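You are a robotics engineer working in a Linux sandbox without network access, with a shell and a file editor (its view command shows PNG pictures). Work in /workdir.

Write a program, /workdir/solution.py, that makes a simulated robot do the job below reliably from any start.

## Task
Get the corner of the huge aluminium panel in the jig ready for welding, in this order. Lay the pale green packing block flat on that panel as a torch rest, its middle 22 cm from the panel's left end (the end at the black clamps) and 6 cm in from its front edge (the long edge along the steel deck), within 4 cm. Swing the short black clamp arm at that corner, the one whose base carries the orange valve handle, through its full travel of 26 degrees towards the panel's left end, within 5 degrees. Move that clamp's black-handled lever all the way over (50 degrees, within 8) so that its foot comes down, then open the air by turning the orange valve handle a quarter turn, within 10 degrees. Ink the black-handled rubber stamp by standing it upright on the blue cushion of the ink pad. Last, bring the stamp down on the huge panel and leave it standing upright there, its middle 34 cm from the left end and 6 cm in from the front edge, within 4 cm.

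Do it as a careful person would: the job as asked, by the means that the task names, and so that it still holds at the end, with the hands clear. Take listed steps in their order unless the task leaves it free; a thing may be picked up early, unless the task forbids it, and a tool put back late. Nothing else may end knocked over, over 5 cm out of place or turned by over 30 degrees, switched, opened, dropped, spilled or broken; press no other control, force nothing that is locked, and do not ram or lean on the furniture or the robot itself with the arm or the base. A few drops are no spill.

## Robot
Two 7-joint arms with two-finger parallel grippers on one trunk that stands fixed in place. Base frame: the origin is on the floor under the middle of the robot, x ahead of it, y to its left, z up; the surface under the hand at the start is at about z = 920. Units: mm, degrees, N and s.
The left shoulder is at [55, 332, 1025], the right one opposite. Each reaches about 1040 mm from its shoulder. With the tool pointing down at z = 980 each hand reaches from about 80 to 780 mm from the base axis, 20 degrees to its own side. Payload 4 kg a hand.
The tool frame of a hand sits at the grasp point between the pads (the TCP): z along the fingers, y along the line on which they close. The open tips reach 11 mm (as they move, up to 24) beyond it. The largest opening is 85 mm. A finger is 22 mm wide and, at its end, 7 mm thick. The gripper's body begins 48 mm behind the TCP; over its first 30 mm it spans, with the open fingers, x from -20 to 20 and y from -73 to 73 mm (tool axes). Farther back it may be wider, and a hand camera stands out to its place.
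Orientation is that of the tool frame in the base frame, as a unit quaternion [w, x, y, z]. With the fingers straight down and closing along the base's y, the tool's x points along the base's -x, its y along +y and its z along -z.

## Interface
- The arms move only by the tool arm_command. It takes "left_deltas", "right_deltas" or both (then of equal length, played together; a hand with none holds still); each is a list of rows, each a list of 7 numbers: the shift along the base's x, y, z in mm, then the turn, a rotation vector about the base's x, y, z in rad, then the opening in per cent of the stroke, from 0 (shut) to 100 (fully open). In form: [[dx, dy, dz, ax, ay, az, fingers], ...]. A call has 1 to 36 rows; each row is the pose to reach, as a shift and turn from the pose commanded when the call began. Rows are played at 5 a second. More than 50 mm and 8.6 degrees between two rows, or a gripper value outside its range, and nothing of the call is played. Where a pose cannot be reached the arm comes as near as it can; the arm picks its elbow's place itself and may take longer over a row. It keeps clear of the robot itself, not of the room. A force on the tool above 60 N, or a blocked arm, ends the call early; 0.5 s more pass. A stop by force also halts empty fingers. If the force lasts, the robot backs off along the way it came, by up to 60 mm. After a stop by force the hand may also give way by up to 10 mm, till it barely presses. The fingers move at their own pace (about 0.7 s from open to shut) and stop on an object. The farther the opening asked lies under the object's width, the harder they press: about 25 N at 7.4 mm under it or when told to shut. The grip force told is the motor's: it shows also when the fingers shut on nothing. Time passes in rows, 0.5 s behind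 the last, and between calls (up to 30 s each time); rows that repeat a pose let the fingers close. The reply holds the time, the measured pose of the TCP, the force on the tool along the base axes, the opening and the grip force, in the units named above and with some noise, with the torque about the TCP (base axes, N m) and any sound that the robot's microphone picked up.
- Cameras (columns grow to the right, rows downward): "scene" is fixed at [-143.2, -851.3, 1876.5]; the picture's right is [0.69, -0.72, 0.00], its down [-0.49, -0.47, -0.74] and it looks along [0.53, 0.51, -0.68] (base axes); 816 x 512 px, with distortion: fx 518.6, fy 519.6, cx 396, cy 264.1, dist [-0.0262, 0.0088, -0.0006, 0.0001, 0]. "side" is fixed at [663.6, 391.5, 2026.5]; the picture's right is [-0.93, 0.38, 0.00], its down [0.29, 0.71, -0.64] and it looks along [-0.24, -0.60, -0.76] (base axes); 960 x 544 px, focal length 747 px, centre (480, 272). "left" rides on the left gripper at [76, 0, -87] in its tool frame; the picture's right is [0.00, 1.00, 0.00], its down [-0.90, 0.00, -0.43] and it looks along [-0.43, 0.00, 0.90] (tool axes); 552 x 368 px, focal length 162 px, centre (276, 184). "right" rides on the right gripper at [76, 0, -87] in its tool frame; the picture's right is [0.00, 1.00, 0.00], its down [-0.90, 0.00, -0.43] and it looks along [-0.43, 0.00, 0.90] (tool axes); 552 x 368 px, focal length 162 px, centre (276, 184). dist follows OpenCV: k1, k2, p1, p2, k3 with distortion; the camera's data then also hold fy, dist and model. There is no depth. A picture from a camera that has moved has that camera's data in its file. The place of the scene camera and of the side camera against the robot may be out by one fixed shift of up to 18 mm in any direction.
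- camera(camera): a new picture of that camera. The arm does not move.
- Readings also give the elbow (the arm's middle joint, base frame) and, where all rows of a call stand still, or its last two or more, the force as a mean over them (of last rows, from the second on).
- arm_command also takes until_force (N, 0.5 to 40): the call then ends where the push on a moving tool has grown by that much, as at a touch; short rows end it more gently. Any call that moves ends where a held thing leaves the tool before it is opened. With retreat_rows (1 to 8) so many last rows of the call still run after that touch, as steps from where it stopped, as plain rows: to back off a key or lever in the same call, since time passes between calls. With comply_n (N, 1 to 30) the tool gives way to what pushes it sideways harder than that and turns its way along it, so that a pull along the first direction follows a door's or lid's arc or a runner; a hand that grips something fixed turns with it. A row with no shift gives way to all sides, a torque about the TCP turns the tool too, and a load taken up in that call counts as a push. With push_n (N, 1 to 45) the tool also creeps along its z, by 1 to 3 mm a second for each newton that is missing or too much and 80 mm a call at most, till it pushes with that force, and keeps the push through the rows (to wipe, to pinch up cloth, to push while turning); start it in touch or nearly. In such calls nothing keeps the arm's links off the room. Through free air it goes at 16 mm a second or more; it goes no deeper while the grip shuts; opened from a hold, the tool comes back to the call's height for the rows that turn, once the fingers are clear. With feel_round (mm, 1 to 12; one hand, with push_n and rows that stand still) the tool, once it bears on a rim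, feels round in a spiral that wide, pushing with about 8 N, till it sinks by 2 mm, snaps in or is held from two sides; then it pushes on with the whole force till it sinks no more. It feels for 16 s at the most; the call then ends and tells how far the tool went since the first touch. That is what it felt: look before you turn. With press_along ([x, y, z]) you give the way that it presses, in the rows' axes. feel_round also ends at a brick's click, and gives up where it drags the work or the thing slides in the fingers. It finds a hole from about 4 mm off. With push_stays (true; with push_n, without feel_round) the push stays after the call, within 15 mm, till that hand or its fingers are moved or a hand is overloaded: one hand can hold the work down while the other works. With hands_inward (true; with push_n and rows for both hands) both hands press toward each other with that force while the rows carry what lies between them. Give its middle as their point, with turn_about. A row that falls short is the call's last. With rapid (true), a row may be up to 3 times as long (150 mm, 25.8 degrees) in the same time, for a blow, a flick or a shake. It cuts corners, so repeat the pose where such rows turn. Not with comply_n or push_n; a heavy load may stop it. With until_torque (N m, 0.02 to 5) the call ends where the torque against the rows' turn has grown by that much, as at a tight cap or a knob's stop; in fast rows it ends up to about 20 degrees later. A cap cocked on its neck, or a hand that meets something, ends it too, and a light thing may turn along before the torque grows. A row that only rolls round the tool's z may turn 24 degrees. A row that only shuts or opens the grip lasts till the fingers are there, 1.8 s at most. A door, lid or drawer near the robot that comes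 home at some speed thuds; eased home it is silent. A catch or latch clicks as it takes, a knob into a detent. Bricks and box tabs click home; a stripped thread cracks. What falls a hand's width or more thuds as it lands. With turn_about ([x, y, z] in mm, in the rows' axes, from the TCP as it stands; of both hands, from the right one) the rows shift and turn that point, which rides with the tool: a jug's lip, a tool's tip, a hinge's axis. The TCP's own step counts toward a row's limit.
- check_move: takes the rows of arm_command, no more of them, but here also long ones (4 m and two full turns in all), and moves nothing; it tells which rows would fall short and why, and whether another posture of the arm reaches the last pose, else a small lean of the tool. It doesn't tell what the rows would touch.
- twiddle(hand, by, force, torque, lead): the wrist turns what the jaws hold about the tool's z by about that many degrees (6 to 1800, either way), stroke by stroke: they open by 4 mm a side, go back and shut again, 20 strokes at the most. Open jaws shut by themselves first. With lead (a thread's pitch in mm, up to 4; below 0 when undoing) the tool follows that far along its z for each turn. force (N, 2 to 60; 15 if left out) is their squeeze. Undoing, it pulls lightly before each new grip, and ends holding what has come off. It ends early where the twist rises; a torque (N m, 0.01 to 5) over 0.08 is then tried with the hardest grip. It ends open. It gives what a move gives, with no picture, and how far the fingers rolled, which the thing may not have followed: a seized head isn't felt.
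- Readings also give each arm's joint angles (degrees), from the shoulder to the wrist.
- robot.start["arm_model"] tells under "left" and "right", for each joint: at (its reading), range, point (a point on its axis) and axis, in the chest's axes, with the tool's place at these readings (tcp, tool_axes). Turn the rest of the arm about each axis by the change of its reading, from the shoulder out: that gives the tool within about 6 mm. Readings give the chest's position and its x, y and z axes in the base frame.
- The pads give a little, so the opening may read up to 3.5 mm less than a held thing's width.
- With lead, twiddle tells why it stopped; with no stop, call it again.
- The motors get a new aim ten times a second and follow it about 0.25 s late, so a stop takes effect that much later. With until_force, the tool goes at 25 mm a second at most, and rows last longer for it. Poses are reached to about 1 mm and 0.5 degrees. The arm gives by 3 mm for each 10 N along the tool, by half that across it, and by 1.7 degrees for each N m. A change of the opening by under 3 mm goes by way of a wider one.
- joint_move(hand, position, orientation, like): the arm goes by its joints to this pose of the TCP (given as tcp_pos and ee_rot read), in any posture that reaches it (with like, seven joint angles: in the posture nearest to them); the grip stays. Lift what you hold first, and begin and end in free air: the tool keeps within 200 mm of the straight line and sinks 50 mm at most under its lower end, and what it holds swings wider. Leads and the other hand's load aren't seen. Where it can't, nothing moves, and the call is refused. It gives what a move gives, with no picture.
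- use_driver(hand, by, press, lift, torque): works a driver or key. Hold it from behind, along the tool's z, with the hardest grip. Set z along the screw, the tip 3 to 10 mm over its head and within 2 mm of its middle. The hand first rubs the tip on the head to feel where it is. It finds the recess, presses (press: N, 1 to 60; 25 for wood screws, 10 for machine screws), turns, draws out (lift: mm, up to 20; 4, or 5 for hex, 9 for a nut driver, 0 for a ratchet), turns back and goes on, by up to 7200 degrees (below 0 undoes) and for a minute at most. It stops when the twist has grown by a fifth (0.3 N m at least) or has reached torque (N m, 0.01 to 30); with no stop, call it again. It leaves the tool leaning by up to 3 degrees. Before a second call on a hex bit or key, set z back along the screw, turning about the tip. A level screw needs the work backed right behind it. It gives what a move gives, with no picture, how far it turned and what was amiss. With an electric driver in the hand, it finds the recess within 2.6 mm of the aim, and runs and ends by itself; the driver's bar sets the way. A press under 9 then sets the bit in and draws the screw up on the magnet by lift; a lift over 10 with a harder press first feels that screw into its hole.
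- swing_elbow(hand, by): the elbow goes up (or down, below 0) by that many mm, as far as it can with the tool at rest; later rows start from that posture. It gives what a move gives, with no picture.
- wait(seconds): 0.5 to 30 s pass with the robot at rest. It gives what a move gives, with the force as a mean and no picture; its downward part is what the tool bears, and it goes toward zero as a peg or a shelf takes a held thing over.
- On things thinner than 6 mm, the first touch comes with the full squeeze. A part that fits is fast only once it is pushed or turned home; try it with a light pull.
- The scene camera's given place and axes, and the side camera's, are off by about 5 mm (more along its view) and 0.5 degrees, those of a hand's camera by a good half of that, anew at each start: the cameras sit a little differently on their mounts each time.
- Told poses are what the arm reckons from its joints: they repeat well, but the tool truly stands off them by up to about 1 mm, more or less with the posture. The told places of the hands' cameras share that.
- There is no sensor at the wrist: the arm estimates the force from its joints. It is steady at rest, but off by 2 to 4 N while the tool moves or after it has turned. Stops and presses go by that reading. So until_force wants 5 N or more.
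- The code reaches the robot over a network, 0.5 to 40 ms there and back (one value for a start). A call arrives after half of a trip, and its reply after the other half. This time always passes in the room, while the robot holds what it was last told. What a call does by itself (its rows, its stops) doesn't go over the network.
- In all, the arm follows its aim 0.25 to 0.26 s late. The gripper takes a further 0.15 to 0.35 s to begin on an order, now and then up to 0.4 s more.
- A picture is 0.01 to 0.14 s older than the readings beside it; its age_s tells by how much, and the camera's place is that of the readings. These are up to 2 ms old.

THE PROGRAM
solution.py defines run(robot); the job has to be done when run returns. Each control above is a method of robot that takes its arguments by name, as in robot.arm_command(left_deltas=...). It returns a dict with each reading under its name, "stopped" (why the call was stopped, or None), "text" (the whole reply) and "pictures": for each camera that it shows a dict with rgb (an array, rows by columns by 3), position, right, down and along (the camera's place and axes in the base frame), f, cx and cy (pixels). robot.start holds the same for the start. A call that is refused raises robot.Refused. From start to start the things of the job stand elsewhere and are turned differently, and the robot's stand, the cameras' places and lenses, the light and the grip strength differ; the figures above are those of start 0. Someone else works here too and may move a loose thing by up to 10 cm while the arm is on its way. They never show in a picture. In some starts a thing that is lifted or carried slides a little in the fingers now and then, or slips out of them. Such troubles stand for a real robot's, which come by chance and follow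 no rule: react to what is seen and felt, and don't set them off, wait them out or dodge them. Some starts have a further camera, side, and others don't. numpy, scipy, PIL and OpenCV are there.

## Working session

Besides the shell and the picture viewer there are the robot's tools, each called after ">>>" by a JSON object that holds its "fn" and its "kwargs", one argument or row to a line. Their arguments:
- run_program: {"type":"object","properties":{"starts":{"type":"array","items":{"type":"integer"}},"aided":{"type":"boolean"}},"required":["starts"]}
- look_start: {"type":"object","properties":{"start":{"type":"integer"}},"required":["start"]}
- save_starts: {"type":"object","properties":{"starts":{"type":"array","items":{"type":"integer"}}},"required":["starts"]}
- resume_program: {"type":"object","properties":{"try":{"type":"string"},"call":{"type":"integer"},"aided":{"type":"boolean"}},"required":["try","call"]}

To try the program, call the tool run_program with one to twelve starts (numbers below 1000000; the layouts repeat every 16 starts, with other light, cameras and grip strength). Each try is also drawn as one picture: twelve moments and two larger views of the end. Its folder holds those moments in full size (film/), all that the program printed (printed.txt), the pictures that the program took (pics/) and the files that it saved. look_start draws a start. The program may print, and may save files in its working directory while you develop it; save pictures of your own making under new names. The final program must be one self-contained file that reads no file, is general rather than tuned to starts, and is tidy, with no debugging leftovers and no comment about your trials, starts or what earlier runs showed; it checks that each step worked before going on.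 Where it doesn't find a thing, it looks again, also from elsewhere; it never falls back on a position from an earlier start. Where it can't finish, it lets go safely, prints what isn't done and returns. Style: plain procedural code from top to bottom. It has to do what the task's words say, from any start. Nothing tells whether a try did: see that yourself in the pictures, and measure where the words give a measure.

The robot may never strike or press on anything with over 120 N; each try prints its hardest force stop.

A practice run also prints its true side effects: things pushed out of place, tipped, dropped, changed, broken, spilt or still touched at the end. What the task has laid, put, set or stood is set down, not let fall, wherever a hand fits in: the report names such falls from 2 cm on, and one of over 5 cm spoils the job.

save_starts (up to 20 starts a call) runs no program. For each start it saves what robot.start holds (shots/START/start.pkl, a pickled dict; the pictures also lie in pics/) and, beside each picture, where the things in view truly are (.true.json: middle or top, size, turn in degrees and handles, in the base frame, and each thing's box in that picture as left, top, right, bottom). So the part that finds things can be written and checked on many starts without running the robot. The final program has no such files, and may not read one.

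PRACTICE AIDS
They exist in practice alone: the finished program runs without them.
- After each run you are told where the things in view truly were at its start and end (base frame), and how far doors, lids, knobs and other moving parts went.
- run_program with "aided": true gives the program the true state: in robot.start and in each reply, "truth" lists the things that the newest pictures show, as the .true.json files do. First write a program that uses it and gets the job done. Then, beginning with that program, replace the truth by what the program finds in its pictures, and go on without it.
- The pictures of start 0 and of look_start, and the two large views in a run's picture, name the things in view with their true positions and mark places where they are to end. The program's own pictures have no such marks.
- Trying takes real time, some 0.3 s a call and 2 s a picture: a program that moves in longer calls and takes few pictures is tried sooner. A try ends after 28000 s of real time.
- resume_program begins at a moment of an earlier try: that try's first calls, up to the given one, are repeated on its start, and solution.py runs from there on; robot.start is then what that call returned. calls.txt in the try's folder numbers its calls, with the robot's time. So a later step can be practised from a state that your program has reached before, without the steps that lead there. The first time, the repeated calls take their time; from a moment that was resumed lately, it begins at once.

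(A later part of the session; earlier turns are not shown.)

>>> {"fn": "run_program", "kwargs": {
  "starts": [2,10,3,5],
  "aided": true
}}

```text
start 2: the program crashed; ended at 0 s after 0 calls; force stops 0; side effects: none; picture: runs/007_start2/film.png
truly, at the start (base frame, mm): packing block middle [210.0, -573.0, 928.0], turned -146.0 degrees; large aluminium panel middle [1600.0, -1700.0, 895.0], turned -90.0 degrees; front short clamp arm middle [414.0, -240.0, 1123.0], turned to -26.0 degrees (shut 0.0, open -26.0); front short clamp lever middle [528.0, -343.0, 1215.0], turned to 0.0 degrees (shut 0.0, open 50.0); orange air valve lever middle [265.0, -153.0, 1111.0], turned to 0.0 degrees (shut 0.0, open 90.0); rubber stamp middle [396.0, -596.0, 957.0], turned -29.0 degrees; ink pad top [344.0, -712.0, 934.0], turned -127.0 degrees; front long clamp arm middle [348.0, 249.0, 1099.0], turned to 0.0 degrees (shut 0.0, open -55.0); ink pad middle [373.0, -734.0, 928.0], turned -127.0 degrees; front long clamp lever middle [384.0, 588.0, 1233.0], turned to 0.0 degrees (shut 0.0, open 70.0); front long clamp foot middle [348.0, 683.0, 1005.0], slid to 0.0 (shut 0.0, open 44.0); wire brush middle [-41.0, -968.0, 940.0], turned -90.0 degrees; aluminium test panel middle [190.0, -1060.0, 931.0], turned -87.0 degrees
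truly, at the end (base frame, mm): packing block middle [210.0, -573.0, 928.0], turned -146.0 degrees; large aluminium panel middle [1600.0, -1700.0, 895.0], turned -90.0 degrees; front short clamp arm middle [414.0, -240.0, 1123.0], turned to -26.0 degrees (shut 0.0, open -26.0); front short clamp lever middle [528.0, -343.0, 1215.0], turned to 0.0 degrees (shut 0.0, open 50.0); orange air valve lever middle [265.0, -153.0, 1111.0], turned to 0.0 degrees (shut 0.0, open 90.0); rubber stamp middle [396.0, -596.0, 957.0], turned -29.0 degrees; ink pad top [344.0, -712.0, 934.0], turned -127.0 degrees; front long clamp arm middle [348.0, 249.0, 1099.0], turned to 0.0 degrees (shut 0.0, open -55.0); ink pad middle [373.0, -734.0, 928.0], turned -127.0 degrees; front long clamp lever middle [384.0, 588.0, 1233.0], turned to 0.0 degrees (shut 0.0, open 70.0); front long clamp foot middle [348.0, 683.0, 1005.0], slid to 0.0 (shut 0.0, open 44.0); wire brush middle [-41.0, -968.0, 940.0], turned -90.0 degrees; aluminium test panel middle [190.0, -1060.0, 931.0], turned -87.0 degrees
truly, parts that move: front short clamp arm turns from 0 (shut) to -26 (open) degrees: -26 at the start, -26 to -26 on the way, -26 at the end; front short clamp lever turns from 0 (shut) to 50 (open) degrees: 0 at the start, 0 to 0 on the way, 0 at the end; orange air valve lever turns from 0 (shut) to 90 (open) degrees: 0 at the start, 0 to 0 on the way, 0 at the end; front long clamp arm turns from 0 (shut) to -55 (open) degrees: 0 at the start, 0 to 0 on the way, 0 at the end; front long clamp lever turns from 0 (shut) to 70 (open) degrees: 0 at the start, 0 to 0 on the way, 0 at the end; front long clamp foot slides from 0 (shut) to 44 (open) mm: 0 at the start, 0 to 0 on the way, 0 at the end
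Traceback (most recent call last):
  File "solution.py", line 1051, in run
    _run(SPY)
    ~~~~^^^^^
  File "solution.py", line 989, in run
    done = step(cell, *arguments)
  File "solution.py", line 707, in find_jig
    hover(cell, point)
    ~~~~~^^^^^^^^^^^^^
  File "solution.py", line 1031, in g
    r=f(*a,**k); after(r,*a); return r
  File "solution.py", line 693, in hover
    poses = shift(point) @ turn(Z, heading(cell.jig)) @ views @ shift(-height * Z - CAMERA_MOUNT)
                                                                                    ^^^^^^^^^^^^
NameError: name 'CAMERA_MOUNT' is not defined

start 10: the program crashed; ended at 0 s after 0 calls; force stops 0; side effects: none; picture: runs/007_start10/film.png
truly, at the start (base frame, mm): packing block middle [206.0, -499.0, 928.0], turned -146.0 degrees; large aluminium panel middle [1600.0, -1650.0, 895.0], turned -90.0 degrees; front short clamp arm middle [414.0, -190.0, 1123.0], turned to -26.0 degrees (shut 0.0, open -26.0); front short clamp lever middle [528.0, -293.0, 1215.0], turned to 0.0 degrees (shut 0.0, open 50.0); orange air valve lever middle [265.0, -103.0, 1111.0], turned to 0.0 degrees (shut 0.0, open 90.0); rubber stamp middle [385.0, -583.0, 957.0], turned -86.0 degrees; ink pad top [175.0, -696.0, 934.0], turned -91.0 degrees; front long clamp arm middle [348.0, 299.0, 1099.0], turned to 0.0 degrees (shut 0.0, open -55.0); front short clamp foot middle [587.0, -285.0, 1007.0], slid to 0.0 (shut 0.0, open 44.0); front long clamp lever middle [384.0, 638.0, 1233.0], turned to 0.0 degrees (shut 0.0, open 70.0); front long clamp foot middle [348.0, 733.0, 1005.0], slid to 0.0 (shut 0.0, open 44.0)
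truly, at the end (base frame, mm): packing block middle [206.0, -499.0, 928.0], turned -146.0 degrees; large aluminium panel middle [1600.0, -1650.0, 895.0], turned -90.0 degrees; front short clamp arm middle [414.0, -190.0, 1123.0], turned to -26.0 degrees (shut 0.0, open -26.0); front short clamp lever middle [528.0, -293.0, 1215.0], turned to 0.0 degrees (shut 0.0, open 50.0); orange air valve lever middle [265.0, -103.0, 1111.0], turned to 0.0 degrees (shut 0.0, open 90.0); rubber stamp middle [385.0, -583.0, 957.0], turned -86.0 degrees; ink pad top [175.0, -696.0, 934.0], turned -91.0 degrees; front long clamp arm middle [348.0, 299.0, 1099.0], turned to 0.0 degrees (shut 0.0, open -55.0); front short clamp foot middle [587.0, -285.0, 1007.0], slid to 0.0 (shut 0.0, open 44.0); front long clamp lever middle [384.0, 638.0, 1233.0], turned to 0.0 degrees (shut 0.0, open 70.0); front long clamp foot middle [348.0, 733.0, 1005.0], slid to 0.0 (shut 0.0, open 44.0)
truly, parts that move: front short clamp arm turns from 0 (shut) to -26 (open) degrees: -26 at the start, -26 to -26 on the way, -26 at the end; front short clamp lever turns from 0 (shut) to 50 (open) degrees: 0 at the start, 0 to 0 on the way, 0 at the end; orange air valve lever turns from 0 (shut) to 90 (open) degrees: 0 at the start, 0 to 0 on the way, 0 at the end; front long clamp arm turns from 0 (shut) to -55 (open) degrees: 0 at the start, 0 to 0 on the way, 0 at the end; front short clamp foot slides from 0 (shut) to 44 (open) mm: 0 at the start, 0 to 0 on the way, 0 at the end; front long clamp lever turns from 0 (shut) to 70 (open) degrees: 0 at the start, 0 to 0 on the way, 0 at the end; front long clamp foot slides from 0 (shut) to 44 (open) mm: 0 at the start, 0 to 0 on the way, 0 at the end
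Traceback (most recent call last):
  File "solution.py", line 1051, in run
    _run(SPY)
    ~~~~^^^^^
  File "solution.py", line 989, in run
    done = step(cell, *arguments)
  File "solution.py", line 707, in find_jig
    hover(cell, point)
    ~~~~~^^^^^^^^^^^^^
  File "solution.py", line 1031, in g
    r=f(*a,**k); after(r,*a); return r
  File "solution.py", line 693, in hover
    poses = shift(point) @ turn(Z, heading(cell.jig)) @ views @ shift(-height * Z - CAMERA_MOUNT)
                                                                                    ^^^^^^^^^^^^
NameError: name 'CAMERA_MOUNT' is not defined

start 3: the program crashed; ended at 0 s after 0 calls; force stops 0; side effects: none; picture: runs/007_start3/film.png
truly, at the start (base frame, mm): packing block middle [226.0, -631.0, 928.0], turned 73.0 degrees; large aluminium panel middle [1600.0, -1700.0, 895.0], turned -90.0 degrees; front short clamp arm middle [414.0, -240.0, 1123.0], turned to -26.0 degrees (shut 0.0, open -26.0); front short clamp lever middle [528.0, -343.0, 1215.0], turned to 0.0 degrees (shut 0.0, open 50.0); orange air valve lever middle [265.0, -153.0, 1111.0], turned to 0.0 degrees (shut 0.0, open 90.0); rubber stamp middle [373.0, -579.0, 957.0], turned -168.0 degrees; ink pad top [296.0, -812.0, 934.0], turned -61.0 degrees; front long clamp arm middle [348.0, 249.0, 1099.0], turned to 0.0 degrees (shut 0.0, open -55.0); ink pad middle [328.0, -794.0, 928.0], turned -61.0 degrees; front long clamp foot middle [348.0, 683.0, 1005.0], slid to 0.0 (shut 0.0, open 44.0); aluminium test panel middle [190.0, -1060.0, 931.0], turned -87.0 degrees
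truly, at the end (base frame, mm): packing block middle [226.0, -631.0, 928.0], turned 73.0 degrees; large aluminium panel middle [1600.0, -1700.0, 895.0], turned -90.0 degrees; front short clamp arm middle [414.0, -240.0, 1123.0], turned to -26.0 degrees (shut 0.0, open -26.0); front short clamp lever middle [528.0, -343.0, 1215.0], turned to 0.0 degrees (shut 0.0, open 50.0); orange air valve lever middle [265.0, -153.0, 1111.0], turned to 0.0 degrees (shut 0.0, open 90.0); rubber stamp middle [373.0, -579.0, 957.0], turned -168.0 degrees; ink pad top [296.0, -812.0, 934.0], turned -61.0 degrees; front long clamp arm middle [348.0, 249.0, 1099.0], turned to 0.0 degrees (shut 0.0, open -55.0); ink pad middle [328.0, -794.0, 928.0], turned -61.0 degrees; front long clamp foot middle [348.0, 683.0, 1005.0], slid to 0.0 (shut 0.0, open 44.0); aluminium test panel middle [190.0, -1060.0, 931.0], turned -87.0 degrees
truly, parts that move: front short clamp arm turns from 0 (shut) to -26 (open) degrees: -26 at the start, -26 to -26 on the way, -26 at the end; front short clamp lever turns from 0 (shut) to 50 (open) degrees: 0 at the start, 0 to 0 on the way, 0 at the end; orange air valve lever turns from 0 (shut) to 90 (open) degrees: 0 at the start, 0 to 0 on the way, 0 at the end; front long clamp arm turns from 0 (shut) to -55 (open) degrees: 0 at the start, 0 to 0 on the way, 0 at the end; front long clamp foot slides from 0 (shut) to 44 (open) mm: 0 at the start, 0 to 0 on the way, 0 at the end
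Traceback (most recent call last):
  File "solution.py", line 1051, in run
    _run(SPY)
    ~~~~^^^^^
  File "solution.py", line 989, in run
    done = step(cell, *arguments)
  File "solution.py", line 707, in find_jig
    hover(cell, point)
    ~~~~~^^^^^^^^^^^^^
  File "solution.py", line 1031, in g
    r=f(*a,**k); after(r,*a); return r
  File "solution.py", line 693, in hover
    poses = shift(point) @ turn(Z, heading(cell.jig)) @ views @ shift(-height * Z - CAMERA_MOUNT)
                                                                                    ^^^^^^^^^^^^
NameError: name 'CAMERA_MOUNT' is not defined

start 5: the program crashed; ended at 0 s after 0 calls; force stops 0; side effects: none; picture: runs/007_start5/film.png
truly, at the start (base frame, mm): packing block middle [305.0, -575.0, 928.0], turned -77.0 degrees; large aluminium panel middle [1650.0, -1700.0, 895.0], turned -90.0 degrees; front short clamp arm middle [464.0, -240.0, 1123.0], turned to -26.0 degrees (shut 0.0, open -26.0); front short clamp lever middle [578.0, -343.0, 1215.0], turned to 0.0 degrees (shut 0.0, open 50.0); orange air valve lever middle [315.0, -153.0, 1111.0], turned to 0.0 degrees (shut 0.0, open 90.0); rubber stamp middle [399.0, -566.0, 957.0], turned -159.0 degrees; ink pad top [251.0, -735.0, 934.0], turned -171.0 degrees; front long clamp arm middle [398.0, 249.0, 1099.0], turned to 0.0 degrees (shut 0.0, open -55.0); ink pad middle [256.0, -771.0, 928.0], turned -171.0 degrees; front long clamp lever middle [434.0, 588.0, 1233.0], turned to 0.0 degrees (shut 0.0, open 70.0); front long clamp foot middle [398.0, 683.0, 1005.0], slid to 0.0 (shut 0.0, open 44.0); wire brush middle [9.0, -984.0, 940.0], turned -90.0 degrees
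truly, at the end (base frame, mm): packing block middle [305.0, -575.0, 928.0], turned -77.0 degrees; large aluminium panel middle [1650.0, -1700.0, 895.0], turned -90.0 degrees; front short clamp arm middle [464.0, -240.0, 1123.0], turned to -26.0 degrees (shut 0.0, open -26.0); front short clamp lever middle [578.0, -343.0, 1215.0], turned to 0.0 degrees (shut 0.0, open 50.0); orange air valve lever middle [315.0, -153.0, 1111.0], turned to 0.0 degrees (shut 0.0, open 90.0); rubber stamp middle [399.0, -566.0, 957.0], turned -159.0 degrees; ink pad top [251.0, -735.0, 934.0], turned -171.0 degrees; front long clamp arm middle [398.0, 249.0, 1099.0], turned to 0.0 degrees (shut 0.0, open -55.0); ink pad middle [256.0, -771.0, 928.0], turned -171.0 degrees; front long clamp lever middle [434.0, 588.0, 1233.0], turned to 0.0 degrees (shut 0.0, open 70.0); front long clamp foot middle [398.0, 683.0, 1005.0], slid to 0.0 (shut 0.0, open 44.0); wire brush middle [9.0, -984.0, 940.0], turned -90.0 degrees
truly, parts that move: front short clamp arm turns from 0 (shut) to -26 (open) degrees: -26 at the start, -26 to -26 on the way, -26 at the end; front short clamp lever turns from 0 (shut) to 50 (open) degrees: 0 at the start, 0 to 0 on the way, 0 at the end; orange air valve lever turns from 0 (shut) to 90 (open) degrees: 0 at the start, 0 to 0 on the way, 0 at the end; front long clamp arm turns from 0 (shut) to -55 (open) degrees: 0 at the start, 0 to 0 on the way, 0 at the end; front long clamp lever turns from 0 (shut) to 70 (open) degrees: 0 at the start, 0 to 0 on the way, 0 at the end; front long clamp foot slides from 0 (shut) to 44 (open) mm: 0 at the start, 0 to 0 on the way, 0 at the end
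Traceback (most recent call last):
  File "solution.py", line 1051, in run
    _run(SPY)
    ~~~~^^^^^
  File "solution.py", line 989, in run
    done = step(cell, *arguments)
  File "solution.py", line 707, in find_jig
    hover(cell, point)
    ~~~~~^^^^^^^^^^^^^
  File "solution.py", line 1031, in g
    r=f(*a,**k); after(r,*a); return r
  File "solution.py", line 693, in hover
    poses = shift(point) @ turn(Z, heading(cell.jig)) @ views @ shift(-height * Z - CAMERA_MOUNT)
                                                                                    ^^^^^^^^^^^^
NameError: name 'CAMERA_MOUNT' is not defined
```

```bash
cd /workdir && ls && wc -l src/* dev/spy.py && cat src/a_head.py
```

```text
__pycache__
dev
old
pics
runs
shots
solution.py
src
start0
  322 src/a_head.py
  154 src/b_move.py
  210 src/c_see.py
  312 src/d_task.py
   53 dev/spy.py
 1051 total
"""Gets the panel's corner ready for welding: block, clamp arm, lever, valve, ink, stamp.

The jig is located in the pictures, and one arm then does all the steps. Every motion is
planned against a simple model of the arm and the jig, and every step is checked by feel
and with the hand's camera. Lengths are in mm; poses are 4 x 4 matrices in the base frame.
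"""
from itertools import product
from types import SimpleNamespace

import cv2
import numpy as np
from scipy.ndimage import map_coordinates
from scipy.spatial.transform import Rotation

X, Y, Z = np.eye(3)

# The jig's own frame: origin on the floor under the short clamp's pillar, x towards the
# panel, y towards the long clamp. A bar is (one end, other end, width, height), and may
# add the radius of its upright edges.
DECK_Z = 920                      # top of the deck and of the beam
STRIP_Z = 943                     # top of the panel along its front edge
PANEL_FRONT, PANEL_LEFT = 225, 0  # x of the panel's front edge, y of its left end
DECK_MIDDLE = (0, -430, DECK_Z)   # of its part beside the clamp
BLOCK_GOAL = (PANEL_FRONT + 60, PANEL_LEFT - 220, STRIP_Z)
STAMP_GOAL = (PANEL_FRONT + 60, PANEL_LEFT - 340, STRIP_Z)
SURFACE_BARS = [
    ((-3000, 0, 720), (3000, 0, 720), 6000, 400),       # the level of deck and beam
    ((225, -1540, 903), (2300, -1540, 903), 2910, 80),  # the panel's raised parts
]
FIXED_BARS = [
    ((-45, -2000, 915), (-45, -695, 915), 390, 56),     # test pieces on the deck
    ((-405, -1250, 925), (-405, -570, 925), 120, 76),   # brush and pads on the deck
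    ((0, -135, 920), (0, 305, 920), 200, 44),           # base plate
    ((0, -108, 970), (0, 270, 970), 178, 100),          # base
    ((-47, 0, 1100), (47, 0, 1100), 94, 190, 47),       # short clamp's pillar
    ((-80, -80, 1100), (-10, -30, 1100), 36, 190),      # its hoses
    ((-90, 19, 1066), (-60, 19, 1066), 32, 112),        # valve body
    ((9, 121, 1100), (9, 215, 1100), 94, 190, 47),      # long clamp's pillar
    ((2, 160, 1110), (2, 330, 1110), 126, 200),         # its hoses
    ((9, 168, 1065), (9, 940, 1065), 86, 170),          # long clamp's arm
    ((9, 535, 1200), (9, 800, 1200), 130, 160),         # its cylinder
    ((45, 755, 1240), (45, 815, 1240), 28, 166),        # its lever
]
# Lines that run through black and through light parts of the jig.
DARK_LINES = [((x, -90, 1000), (x, 250, 1000)) for x in (-70, 70)] + [
    ((-70, -90, 950), (70, -90, 950)), ((0, 0, 1030), (0, 0, 1160)), ((9, 168, 1030), (9, 168, 1160)),
    ((9, 230, 1110), (9, 880, 1110)), ((60, -33, 1110), (240, -131, 1110))]
LIGHT_LINES = [((x, -250, 920), (x, 900, 920)) for x in (-125, 160)] + [
    ((-120, -170, 920), (160, -170, 920)), ((-300, -400, 920), (150, -400, 920)),
    ((290, -250, 943), (290, -650, 943)), ((-80, 350, 920), (-80, 900, 920))]
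# Sharp edges of the jig, each with the direction of its lighter side.
JIG_EDGES = [
    ((-100, -135, 920), (100, -135, 920), -Y), ((-88, -108, 932), (88, -108, 932), -Y),
    ((-100, -135, 920), (-100, 305, 920), -X), ((100, -135, 920), (100, 305, 920), X),
    ((-145, -300, 920), (-145, 100, 920), X), ((185, -700, 920), (185, -100, 920), -X),
    ((225, -700, 943), (225, -100, 943), X), ((-400, -300, 920), (-145, -300, 920), -Y),
    ((-145, -302, 920), (185, -302, 920), -Y), ((-145, -298, 920), (185, -298, 920), Y)]
# The short clamp arm, in its own frame: x along the arm from the pillar.
ARM_HEADING = -28.6
ARM_PUSH_POINT = (262, -41, 1108)
ARM_BARS = [
    ((0, 0, 1132), (137, 0, 1132), 102, 204),           # cheeks
    ((120, 0, 1198), (200, 0, 1155), 86, 62),           # piston rod and links
    ((130, 0, 1096), (284, 0, 1096), 84, 102),          # body and nose
    ((262, 0, 1138), (324, 0, 1072), 84, 38),           # tip of the nose
    ((-18, 0, 1265), (131, 0, 1217), 66, 78),           # air cylinder
    ((35, 45, 1220), (100, 45, 1220), 60, 150),         # its hoses
    ((244, 0, 1022), (320, 0, 1022), 76, 72),           # foot
]
# The lever, in its own frame: origin on its axle, axes as the arm's while it is up.
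LEVER_PIVOT = (199.5, -35.8, 1163)
KNOB_NECK, KNOB_BALL = np.array([42, 0, 61]), np.array([59, 0, 103])
LEVER_BARS = [((5, 0, 5), KNOB_NECK, 14, 18), (KNOB_NECK, (64, 0, 115), 25, 25)]
# The valve handle, in its own frame: origin on its spindle, x along the handle.
VALVE_PIVOT = (-74, 19, 1112)
VALVE_BARS = [((0, 0, 0), (66, 0, 0), 19, 9)]

# How each moving part is worked: its travel and how far to feel for its end stop (degrees), the
# opening on the way to it and while moving it, the width of its handle, the push that it may take.
PARTS = {
    "arm": SimpleNamespace(travel=26, beyond=3, opening=0, gap=0, width=0, push=22),
    "lever": SimpleNamespace(travel=50, beyond=7, opening=50, gap=0, width=24, push=18),
    "valve": SimpleNamespace(travel=90, beyond=12, opening=42, gap=22, width=19, push=15),
}

# Loose things, each in its own frame: origin in the middle of its underside, x along it. The bars
# enclose it, the slabs (length, width, bottom, top) are its coloured body, the balls (height, radius)
# its black handle. A rest is a way to lie: (pose, degrees after which it looks alike, likelihood).
UPRIGHT = (np.eye(4), 180, 1.0)
TOPPLED = (np.array([(1, 0, 0, 0), (0, 0, -1, 0), (0, 1, 0, 14), (0, 0, 0, 1)]), 360, 0.9)
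THINGS = {
    "pad": SimpleNamespace(
        colour="blue", bars=[((-55, 0, 8), (55, 0, 8), 216, 16)], slabs=[(102, 64, 12, 14)],
        balls=[], rests=[UPRIGHT]),
    "block": SimpleNamespace(
        colour="green", bars=[((-36, 0, 8), (36, 0, 8), 40, 16)],
        slabs=[(71, 39, 0, 4), (68, 34, 4, 10), (65, 29, 10, 16)], balls=[], rests=[UPRIGHT]),
    "stamp": SimpleNamespace(
        colour="wood", bars=[((-31, 0, 11), (31, 0, 11), 28, 22), ((-17, 0, 50), (17, 0, 50), 34, 56)],
        slabs=[(61, 27, 3, 20)], balls=[(27, 7), (37, 7), (48, 9), (62, 14)], rests=[UPRIGHT, TOPPLED]),
}
STAMP_KNOB, CUSHION_TOP = 60, 14  # heights above the underside
# Hue, its spread and saturation.
COLOURS = {"green": (153, 25, 0.16), "wood": (28, 9, 0.45), "blue": (222, 12, 0.45), "orange": (12, 7, 0.6)}

# The robot: its mast and head as bars, its hand as balls (x, y, z, radius) in the tool frame.
TRUNK_BARS = [((-87, 0, 1100), (-23, 0, 1100), 64, 800), ((-125, 0, 1545), (75, 0, 1545), 230, 170)]
HAND_BALLS = [(0, 0, z, 42) for z in (-110, -140, -175, -210, -245, -280)] + [
    (0, -22, -72, 26), (0, 22, -72, 26), (0, -48, -88, 23), (0, 48, -88, 23),
    (-42, 0, -95, 20), (-42, 0, -118, 20), (80, 0, -98, 28), (55, 0, -120, 18),
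    (60, -28, -162, 28), (60, 28, -162, 28)]
FULL_GAP = 85.0
LEAST_ROOM, PLENTY_OF_ROOM = 5, 25
BLOCKED = 2000                    # cost of a motion that can't be made


# ---------------------------------------------------------------- geometry

def unit(v):
    return v / np.linalg.norm(v, axis=-1, keepdims=True)


def shift(steps):
    poses = np.tile(np.eye(4), np.shape(steps)[:-1] + (1, 1))
    poses[..., :3, 3] = steps
    return poses


def spin(vectors):
    poses = shift(np.zeros(np.shape(vectors)))
    matrices = Rotation.from_rotvec(np.reshape(vectors, (-1, 3))).as_matrix()
    poses[..., :3, :3] = matrices.reshape(np.shape(vectors) + (3,))
    return poses


def turn(axis, degrees):
    return spin(np.multiply.outer(np.radians(degrees), axis))


def apply(poses, points):
    """Points (n, 3) carried by one pose or by an array of poses."""
    return np.asarray(points) @ np.swapaxes(poses[..., :3, :3], -1, -2) + poses[..., None, :3, 3]


def place(pose, point):
    return pose[:3, :3] @ point + pose[:3, 3]


def heading(poses):
    return np.degrees(np.arctan2(poses[..., 1, 0], poses[..., 0, 0]))


def wrap(angle, period=360):
    return (angle + period / 2) % period - period / 2


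def difference(a, b):
    """Shift and rotation vector, in base axes, from the poses a to the poses b."""
    matrices = b[..., :3, :3] @ np.swapaxes(a[..., :3, :3], -1, -2)
    vectors = Rotation.from_matrix(matrices.reshape(-1, 3, 3)).as_rotvec()
    return b[..., :3, 3] - a[..., :3, 3], vectors.reshape(matrices.shape[:-1])


def moved(poses, steps, vectors):
    """Poses after a shift and a rotation, both in base axes."""
    origins = poses[..., :3, 3]
    return shift(origins + steps) @ spin(vectors) @ shift(-origins) @ poses


def between(a, b, shares):
    steps, vectors = difference(a, b)
    shares = np.asarray(shares)[..., None]
    return moved(a, shares * steps, shares * vectors)


def apart(a, b, radius=230):
    """Length of the way between poses; a turn counts as the arc that it makes at that radius."""
    steps, vectors = difference(a, b)
    return np.hypot(np.linalg.norm(steps, axis=-1), radius * np.linalg.norm(vectors, axis=-1))


# ---------------------------------------------------------------- model of the room

def hinge_pose(cell, part, angle=None):
    """Frame of a moving part, that many degrees into its travel (default: as last seen)."""
    angle = cell.angles[part] if angle is None else angle
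    if part == "arm":
        return cell.jig @ turn(Z, ARM_HEADING + angle)
    if part == "lever":
        return hinge_pose(cell, "arm") @ shift(LEVER_PIVOT) @ turn(Y, angle)
    return cell.jig @ shift(VALVE_PIVOT) @ turn(Z, 90 + angle)


def box_of(pose, one_end, other_end, width, height, radius=0):
    """A bar as (middle, axes, half sizes, radius of its upright edges) in the base frame."""
    a, b = apply(pose, [one_end, other_end])
    along = unit(b - a)
    across = unit(np.cross(pose[:3, 2], along))
    axes = np.column_stack([along, across, np.cross(along, across)])
    return (a + b) / 2, axes, np.array([np.linalg.norm(b - a), width, height]) / 2, radius


def obstacles(cell, without=(), **angles):
    """Boxes round all that the arm must miss, with moving parts at the given angles."""
    state = SimpleNamespace(jig=cell.jig, angles={**cell.angles, **angles})
    groups = {"surfaces": (cell.jig, SURFACE_BARS), "fixed": (cell.jig, FIXED_BARS),
              "arm": (hinge_pose(state, "arm"), ARM_BARS),
              "lever": (hinge_pose(state, "lever"), LEVER_BARS),
              "valve": (hinge_pose(state, "valve"), VALVE_BARS),
              "robot": (np.eye(4), TRUNK_BARS + idle_arm_bars(cell))}
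    groups.update({name: (pose, THING_BARS[name]) for name, pose in cell.things.items()})
    return [box_of(pose, *bar) for name, (pose, bars) in groups.items() if name not in without for bar in bars]


def stage_of(cell, gap, held=(), touched=(), **angles):
    """The opening at some point of a motion, and what the hand and the fingers must miss there."""
    return SimpleNamespace(gap=gap, boxes=obstacles(cell, held, **angles),
                           finger_boxes=obstacles(cell, held + touched, **angles))


def idle_arm_bars(cell):
    hand = "left" if cell.hand == "right" else "right"
    tool, points, _ = forward(cell.arms[hand], joints(cell, hand)[None])
    shoulder, elbow, wrist = points[0, [1, 3, 5]]
    return [(shoulder, elbow, 150, 150), (elbow, wrist, 150, 150),
            (place(tool[0], -370 * Z), place(tool[0], 30 * Z), 200, 200)]


def clearance(balls, boxes):
    """Least distance of balls (..., n, 4) from boxes with slightly rounded edges."""
    flat = np.ascontiguousarray(balls.reshape(-1, 4).T, dtype=np.float32)
    least = np.full(flat.shape[1], np.inf, np.float32)
    for middle, axes, half, radius in boxes:
        rounding = min(10.0, float(half.min()))
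        corner = max(radius - rounding, 0)
        out = np.abs(np.float32(axes.T) @ flat[:3] - np.float32(middle @ axes)[:, None])
        out = np.maximum(out - np.float32(half - rounding - (corner, corner, 0))[:, None], 0) ** 2
        aside = np.maximum(np.sqrt(out[0] + out[1]) - corner, 0) ** 2
        least = np.minimum(least, np.sqrt(aside + out[2]) - rounding)
    return (least - flat[3]).reshape(balls.shape[:-1]).min(-1)


# ---------------------------------------------------------------- model of the arm

def read_arm(start, hand):
    model = start["arm_model"][hand]
    chest = shift(start["chest position"])
    chest[:3, :3] = np.transpose(start["chest axes"])
    tool = shift(model["tcp"])
    tool[:3, :3] = Rotation.from_matrix(np.transpose(model["tool_axes"])).as_matrix()
    low, high = np.radians(model["range"]).T
    return SimpleNamespace(at=np.radians(model["at"]), low=low, high=high, tool=chest @ tool,
                           points=apply(chest, model["point"]),
                           axes=unit(np.array(model["axis"]) @ chest[:3, :3].T))


def forward(arm, q):
    """Tool poses, joint points and joint axes for the postures q (n, 7)."""
    pose = np.tile(np.eye(4), (len(q), 1, 1))
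    points, axes = np.zeros((2, len(q), 7, 3))
    for j, (point, axis) in enumerate(zip(arm.points, arm.axes)):
        points[:, j] = pose[:, :3, :3] @ point + pose[:, :3, 3]
        axes[:, j] = pose[:, :3, :3] @ axis
        twist = np.zeros((4, 4))
        twist[:3] = np.column_stack([np.cross(np.eye(3), axis), np.cross(point, axis)])
        angle = (q[:, j] - arm.at[j])[:, None, None]
        pose = pose @ (np.eye(4) + np.sin(angle) * twist + (1 - np.cos(angle)) * (twist @ twist))
    return pose @ arm.tool, points, axes


def inverse(arm, targets, q):
    """Postures that the arm takes from q for target poses close by, and which of them got there."""
    for _ in range(3):
        tool, points, axes = forward(arm, q)
        steps, vectors = difference(tool, targets)
        error = np.hstack([steps / 300, vectors])
        jacobian = np.concatenate([np.cross(axes, tool[:, None, :3, 3] - points) / 300, axes], 2)
        square = np.swapaxes(jacobian, 1, 2) @ jacobian + 2e-4 * np.eye(6)
        change = (jacobian @ np.linalg.solve(square, error[..., None]))[..., 0]
        q = q + change / np.maximum(1, np.abs(change).max(1, keepdims=True) / 0.6)
    return q, np.linalg.norm(error, axis=1) < 0.005


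def tip_reach(gap):
    """How far the fingertips stand beyond the TCP at this opening."""
    return 24.4 - 13.4 * (max(gap - 10, 0) / 75) ** 2.2


def carried_balls(poses, balls):
    balls = np.array(balls, float)
    middles = apply(poses, balls[:, :3])
    return np.concatenate([middles, np.broadcast_to(balls[:, 3:], middles.shape[:-1] + (1,))], -1)


def finger_balls(gap):
    shape = [(x, 4, back, 7) for x, back in product((-5, 5), (5, 18, 31))] + [(0, 9, 46, 15), (0, 17, 62, 20)]
    return [(x, side * (gap / 2 + out), tip_reach(gap) - back, radius)
            for side in (-1, 1) for x, out, back, radius in shape]


def hand_room(poses, stage):
    """Clearance of the hand and of the fingers, as (..., 2)."""
    return np.stack([clearance(carried_balls(poses, HAND_BALLS), stage.boxes),
                     clearance(carried_balls(poses, finger_balls(stage.gap)), stage.finger_boxes) + 3], -1)


def arm_room(arm, q, stage):
    """Clearance of the arm's links, and on a like scale the travel left to its joints, as (n, 2)."""
    tool, points, axes = forward(arm, q)
    shoulder, elbow, wrist = points[:, 1], points[:, 3], points[:, 5]
    links = [(shoulder + s * (elbow - shoulder), 54) for s in (0.3, 0.45, 0.6, 0.73, 0.86)]
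    links += [(elbow + s * (wrist - elbow), 47) for s in (0.45, 0.58, 0.71, 0.84)]
    links += [(elbow + s * (wrist - elbow) + out * axes[:, 3], 50)
              for s, out in ((0, -15), (0, 35), (0.15, 25), (0.3, 15))]
    links += [(wrist + out * axes[:, 5], 45) for out in (-20, 20)]
    balls = np.stack([np.column_stack([p, np.full(len(q), radius)]) for p, radius in links], 1)
    hand = apply(tool, [(0, 0, 0), (30, 0, -110)])
    own = np.linalg.norm(points[:, :3, None] - hand[:, None], axis=-1).min((1, 2)) - 150
    left = np.degrees(np.minimum(q - arm.low, arm.high - q)) * (1, 2, 1, 1.2, 1, 2, 1.2)
    return np.column_stack([0.6 * np.minimum(clearance(balls, stage.boxes), own), left.min(1)])
```

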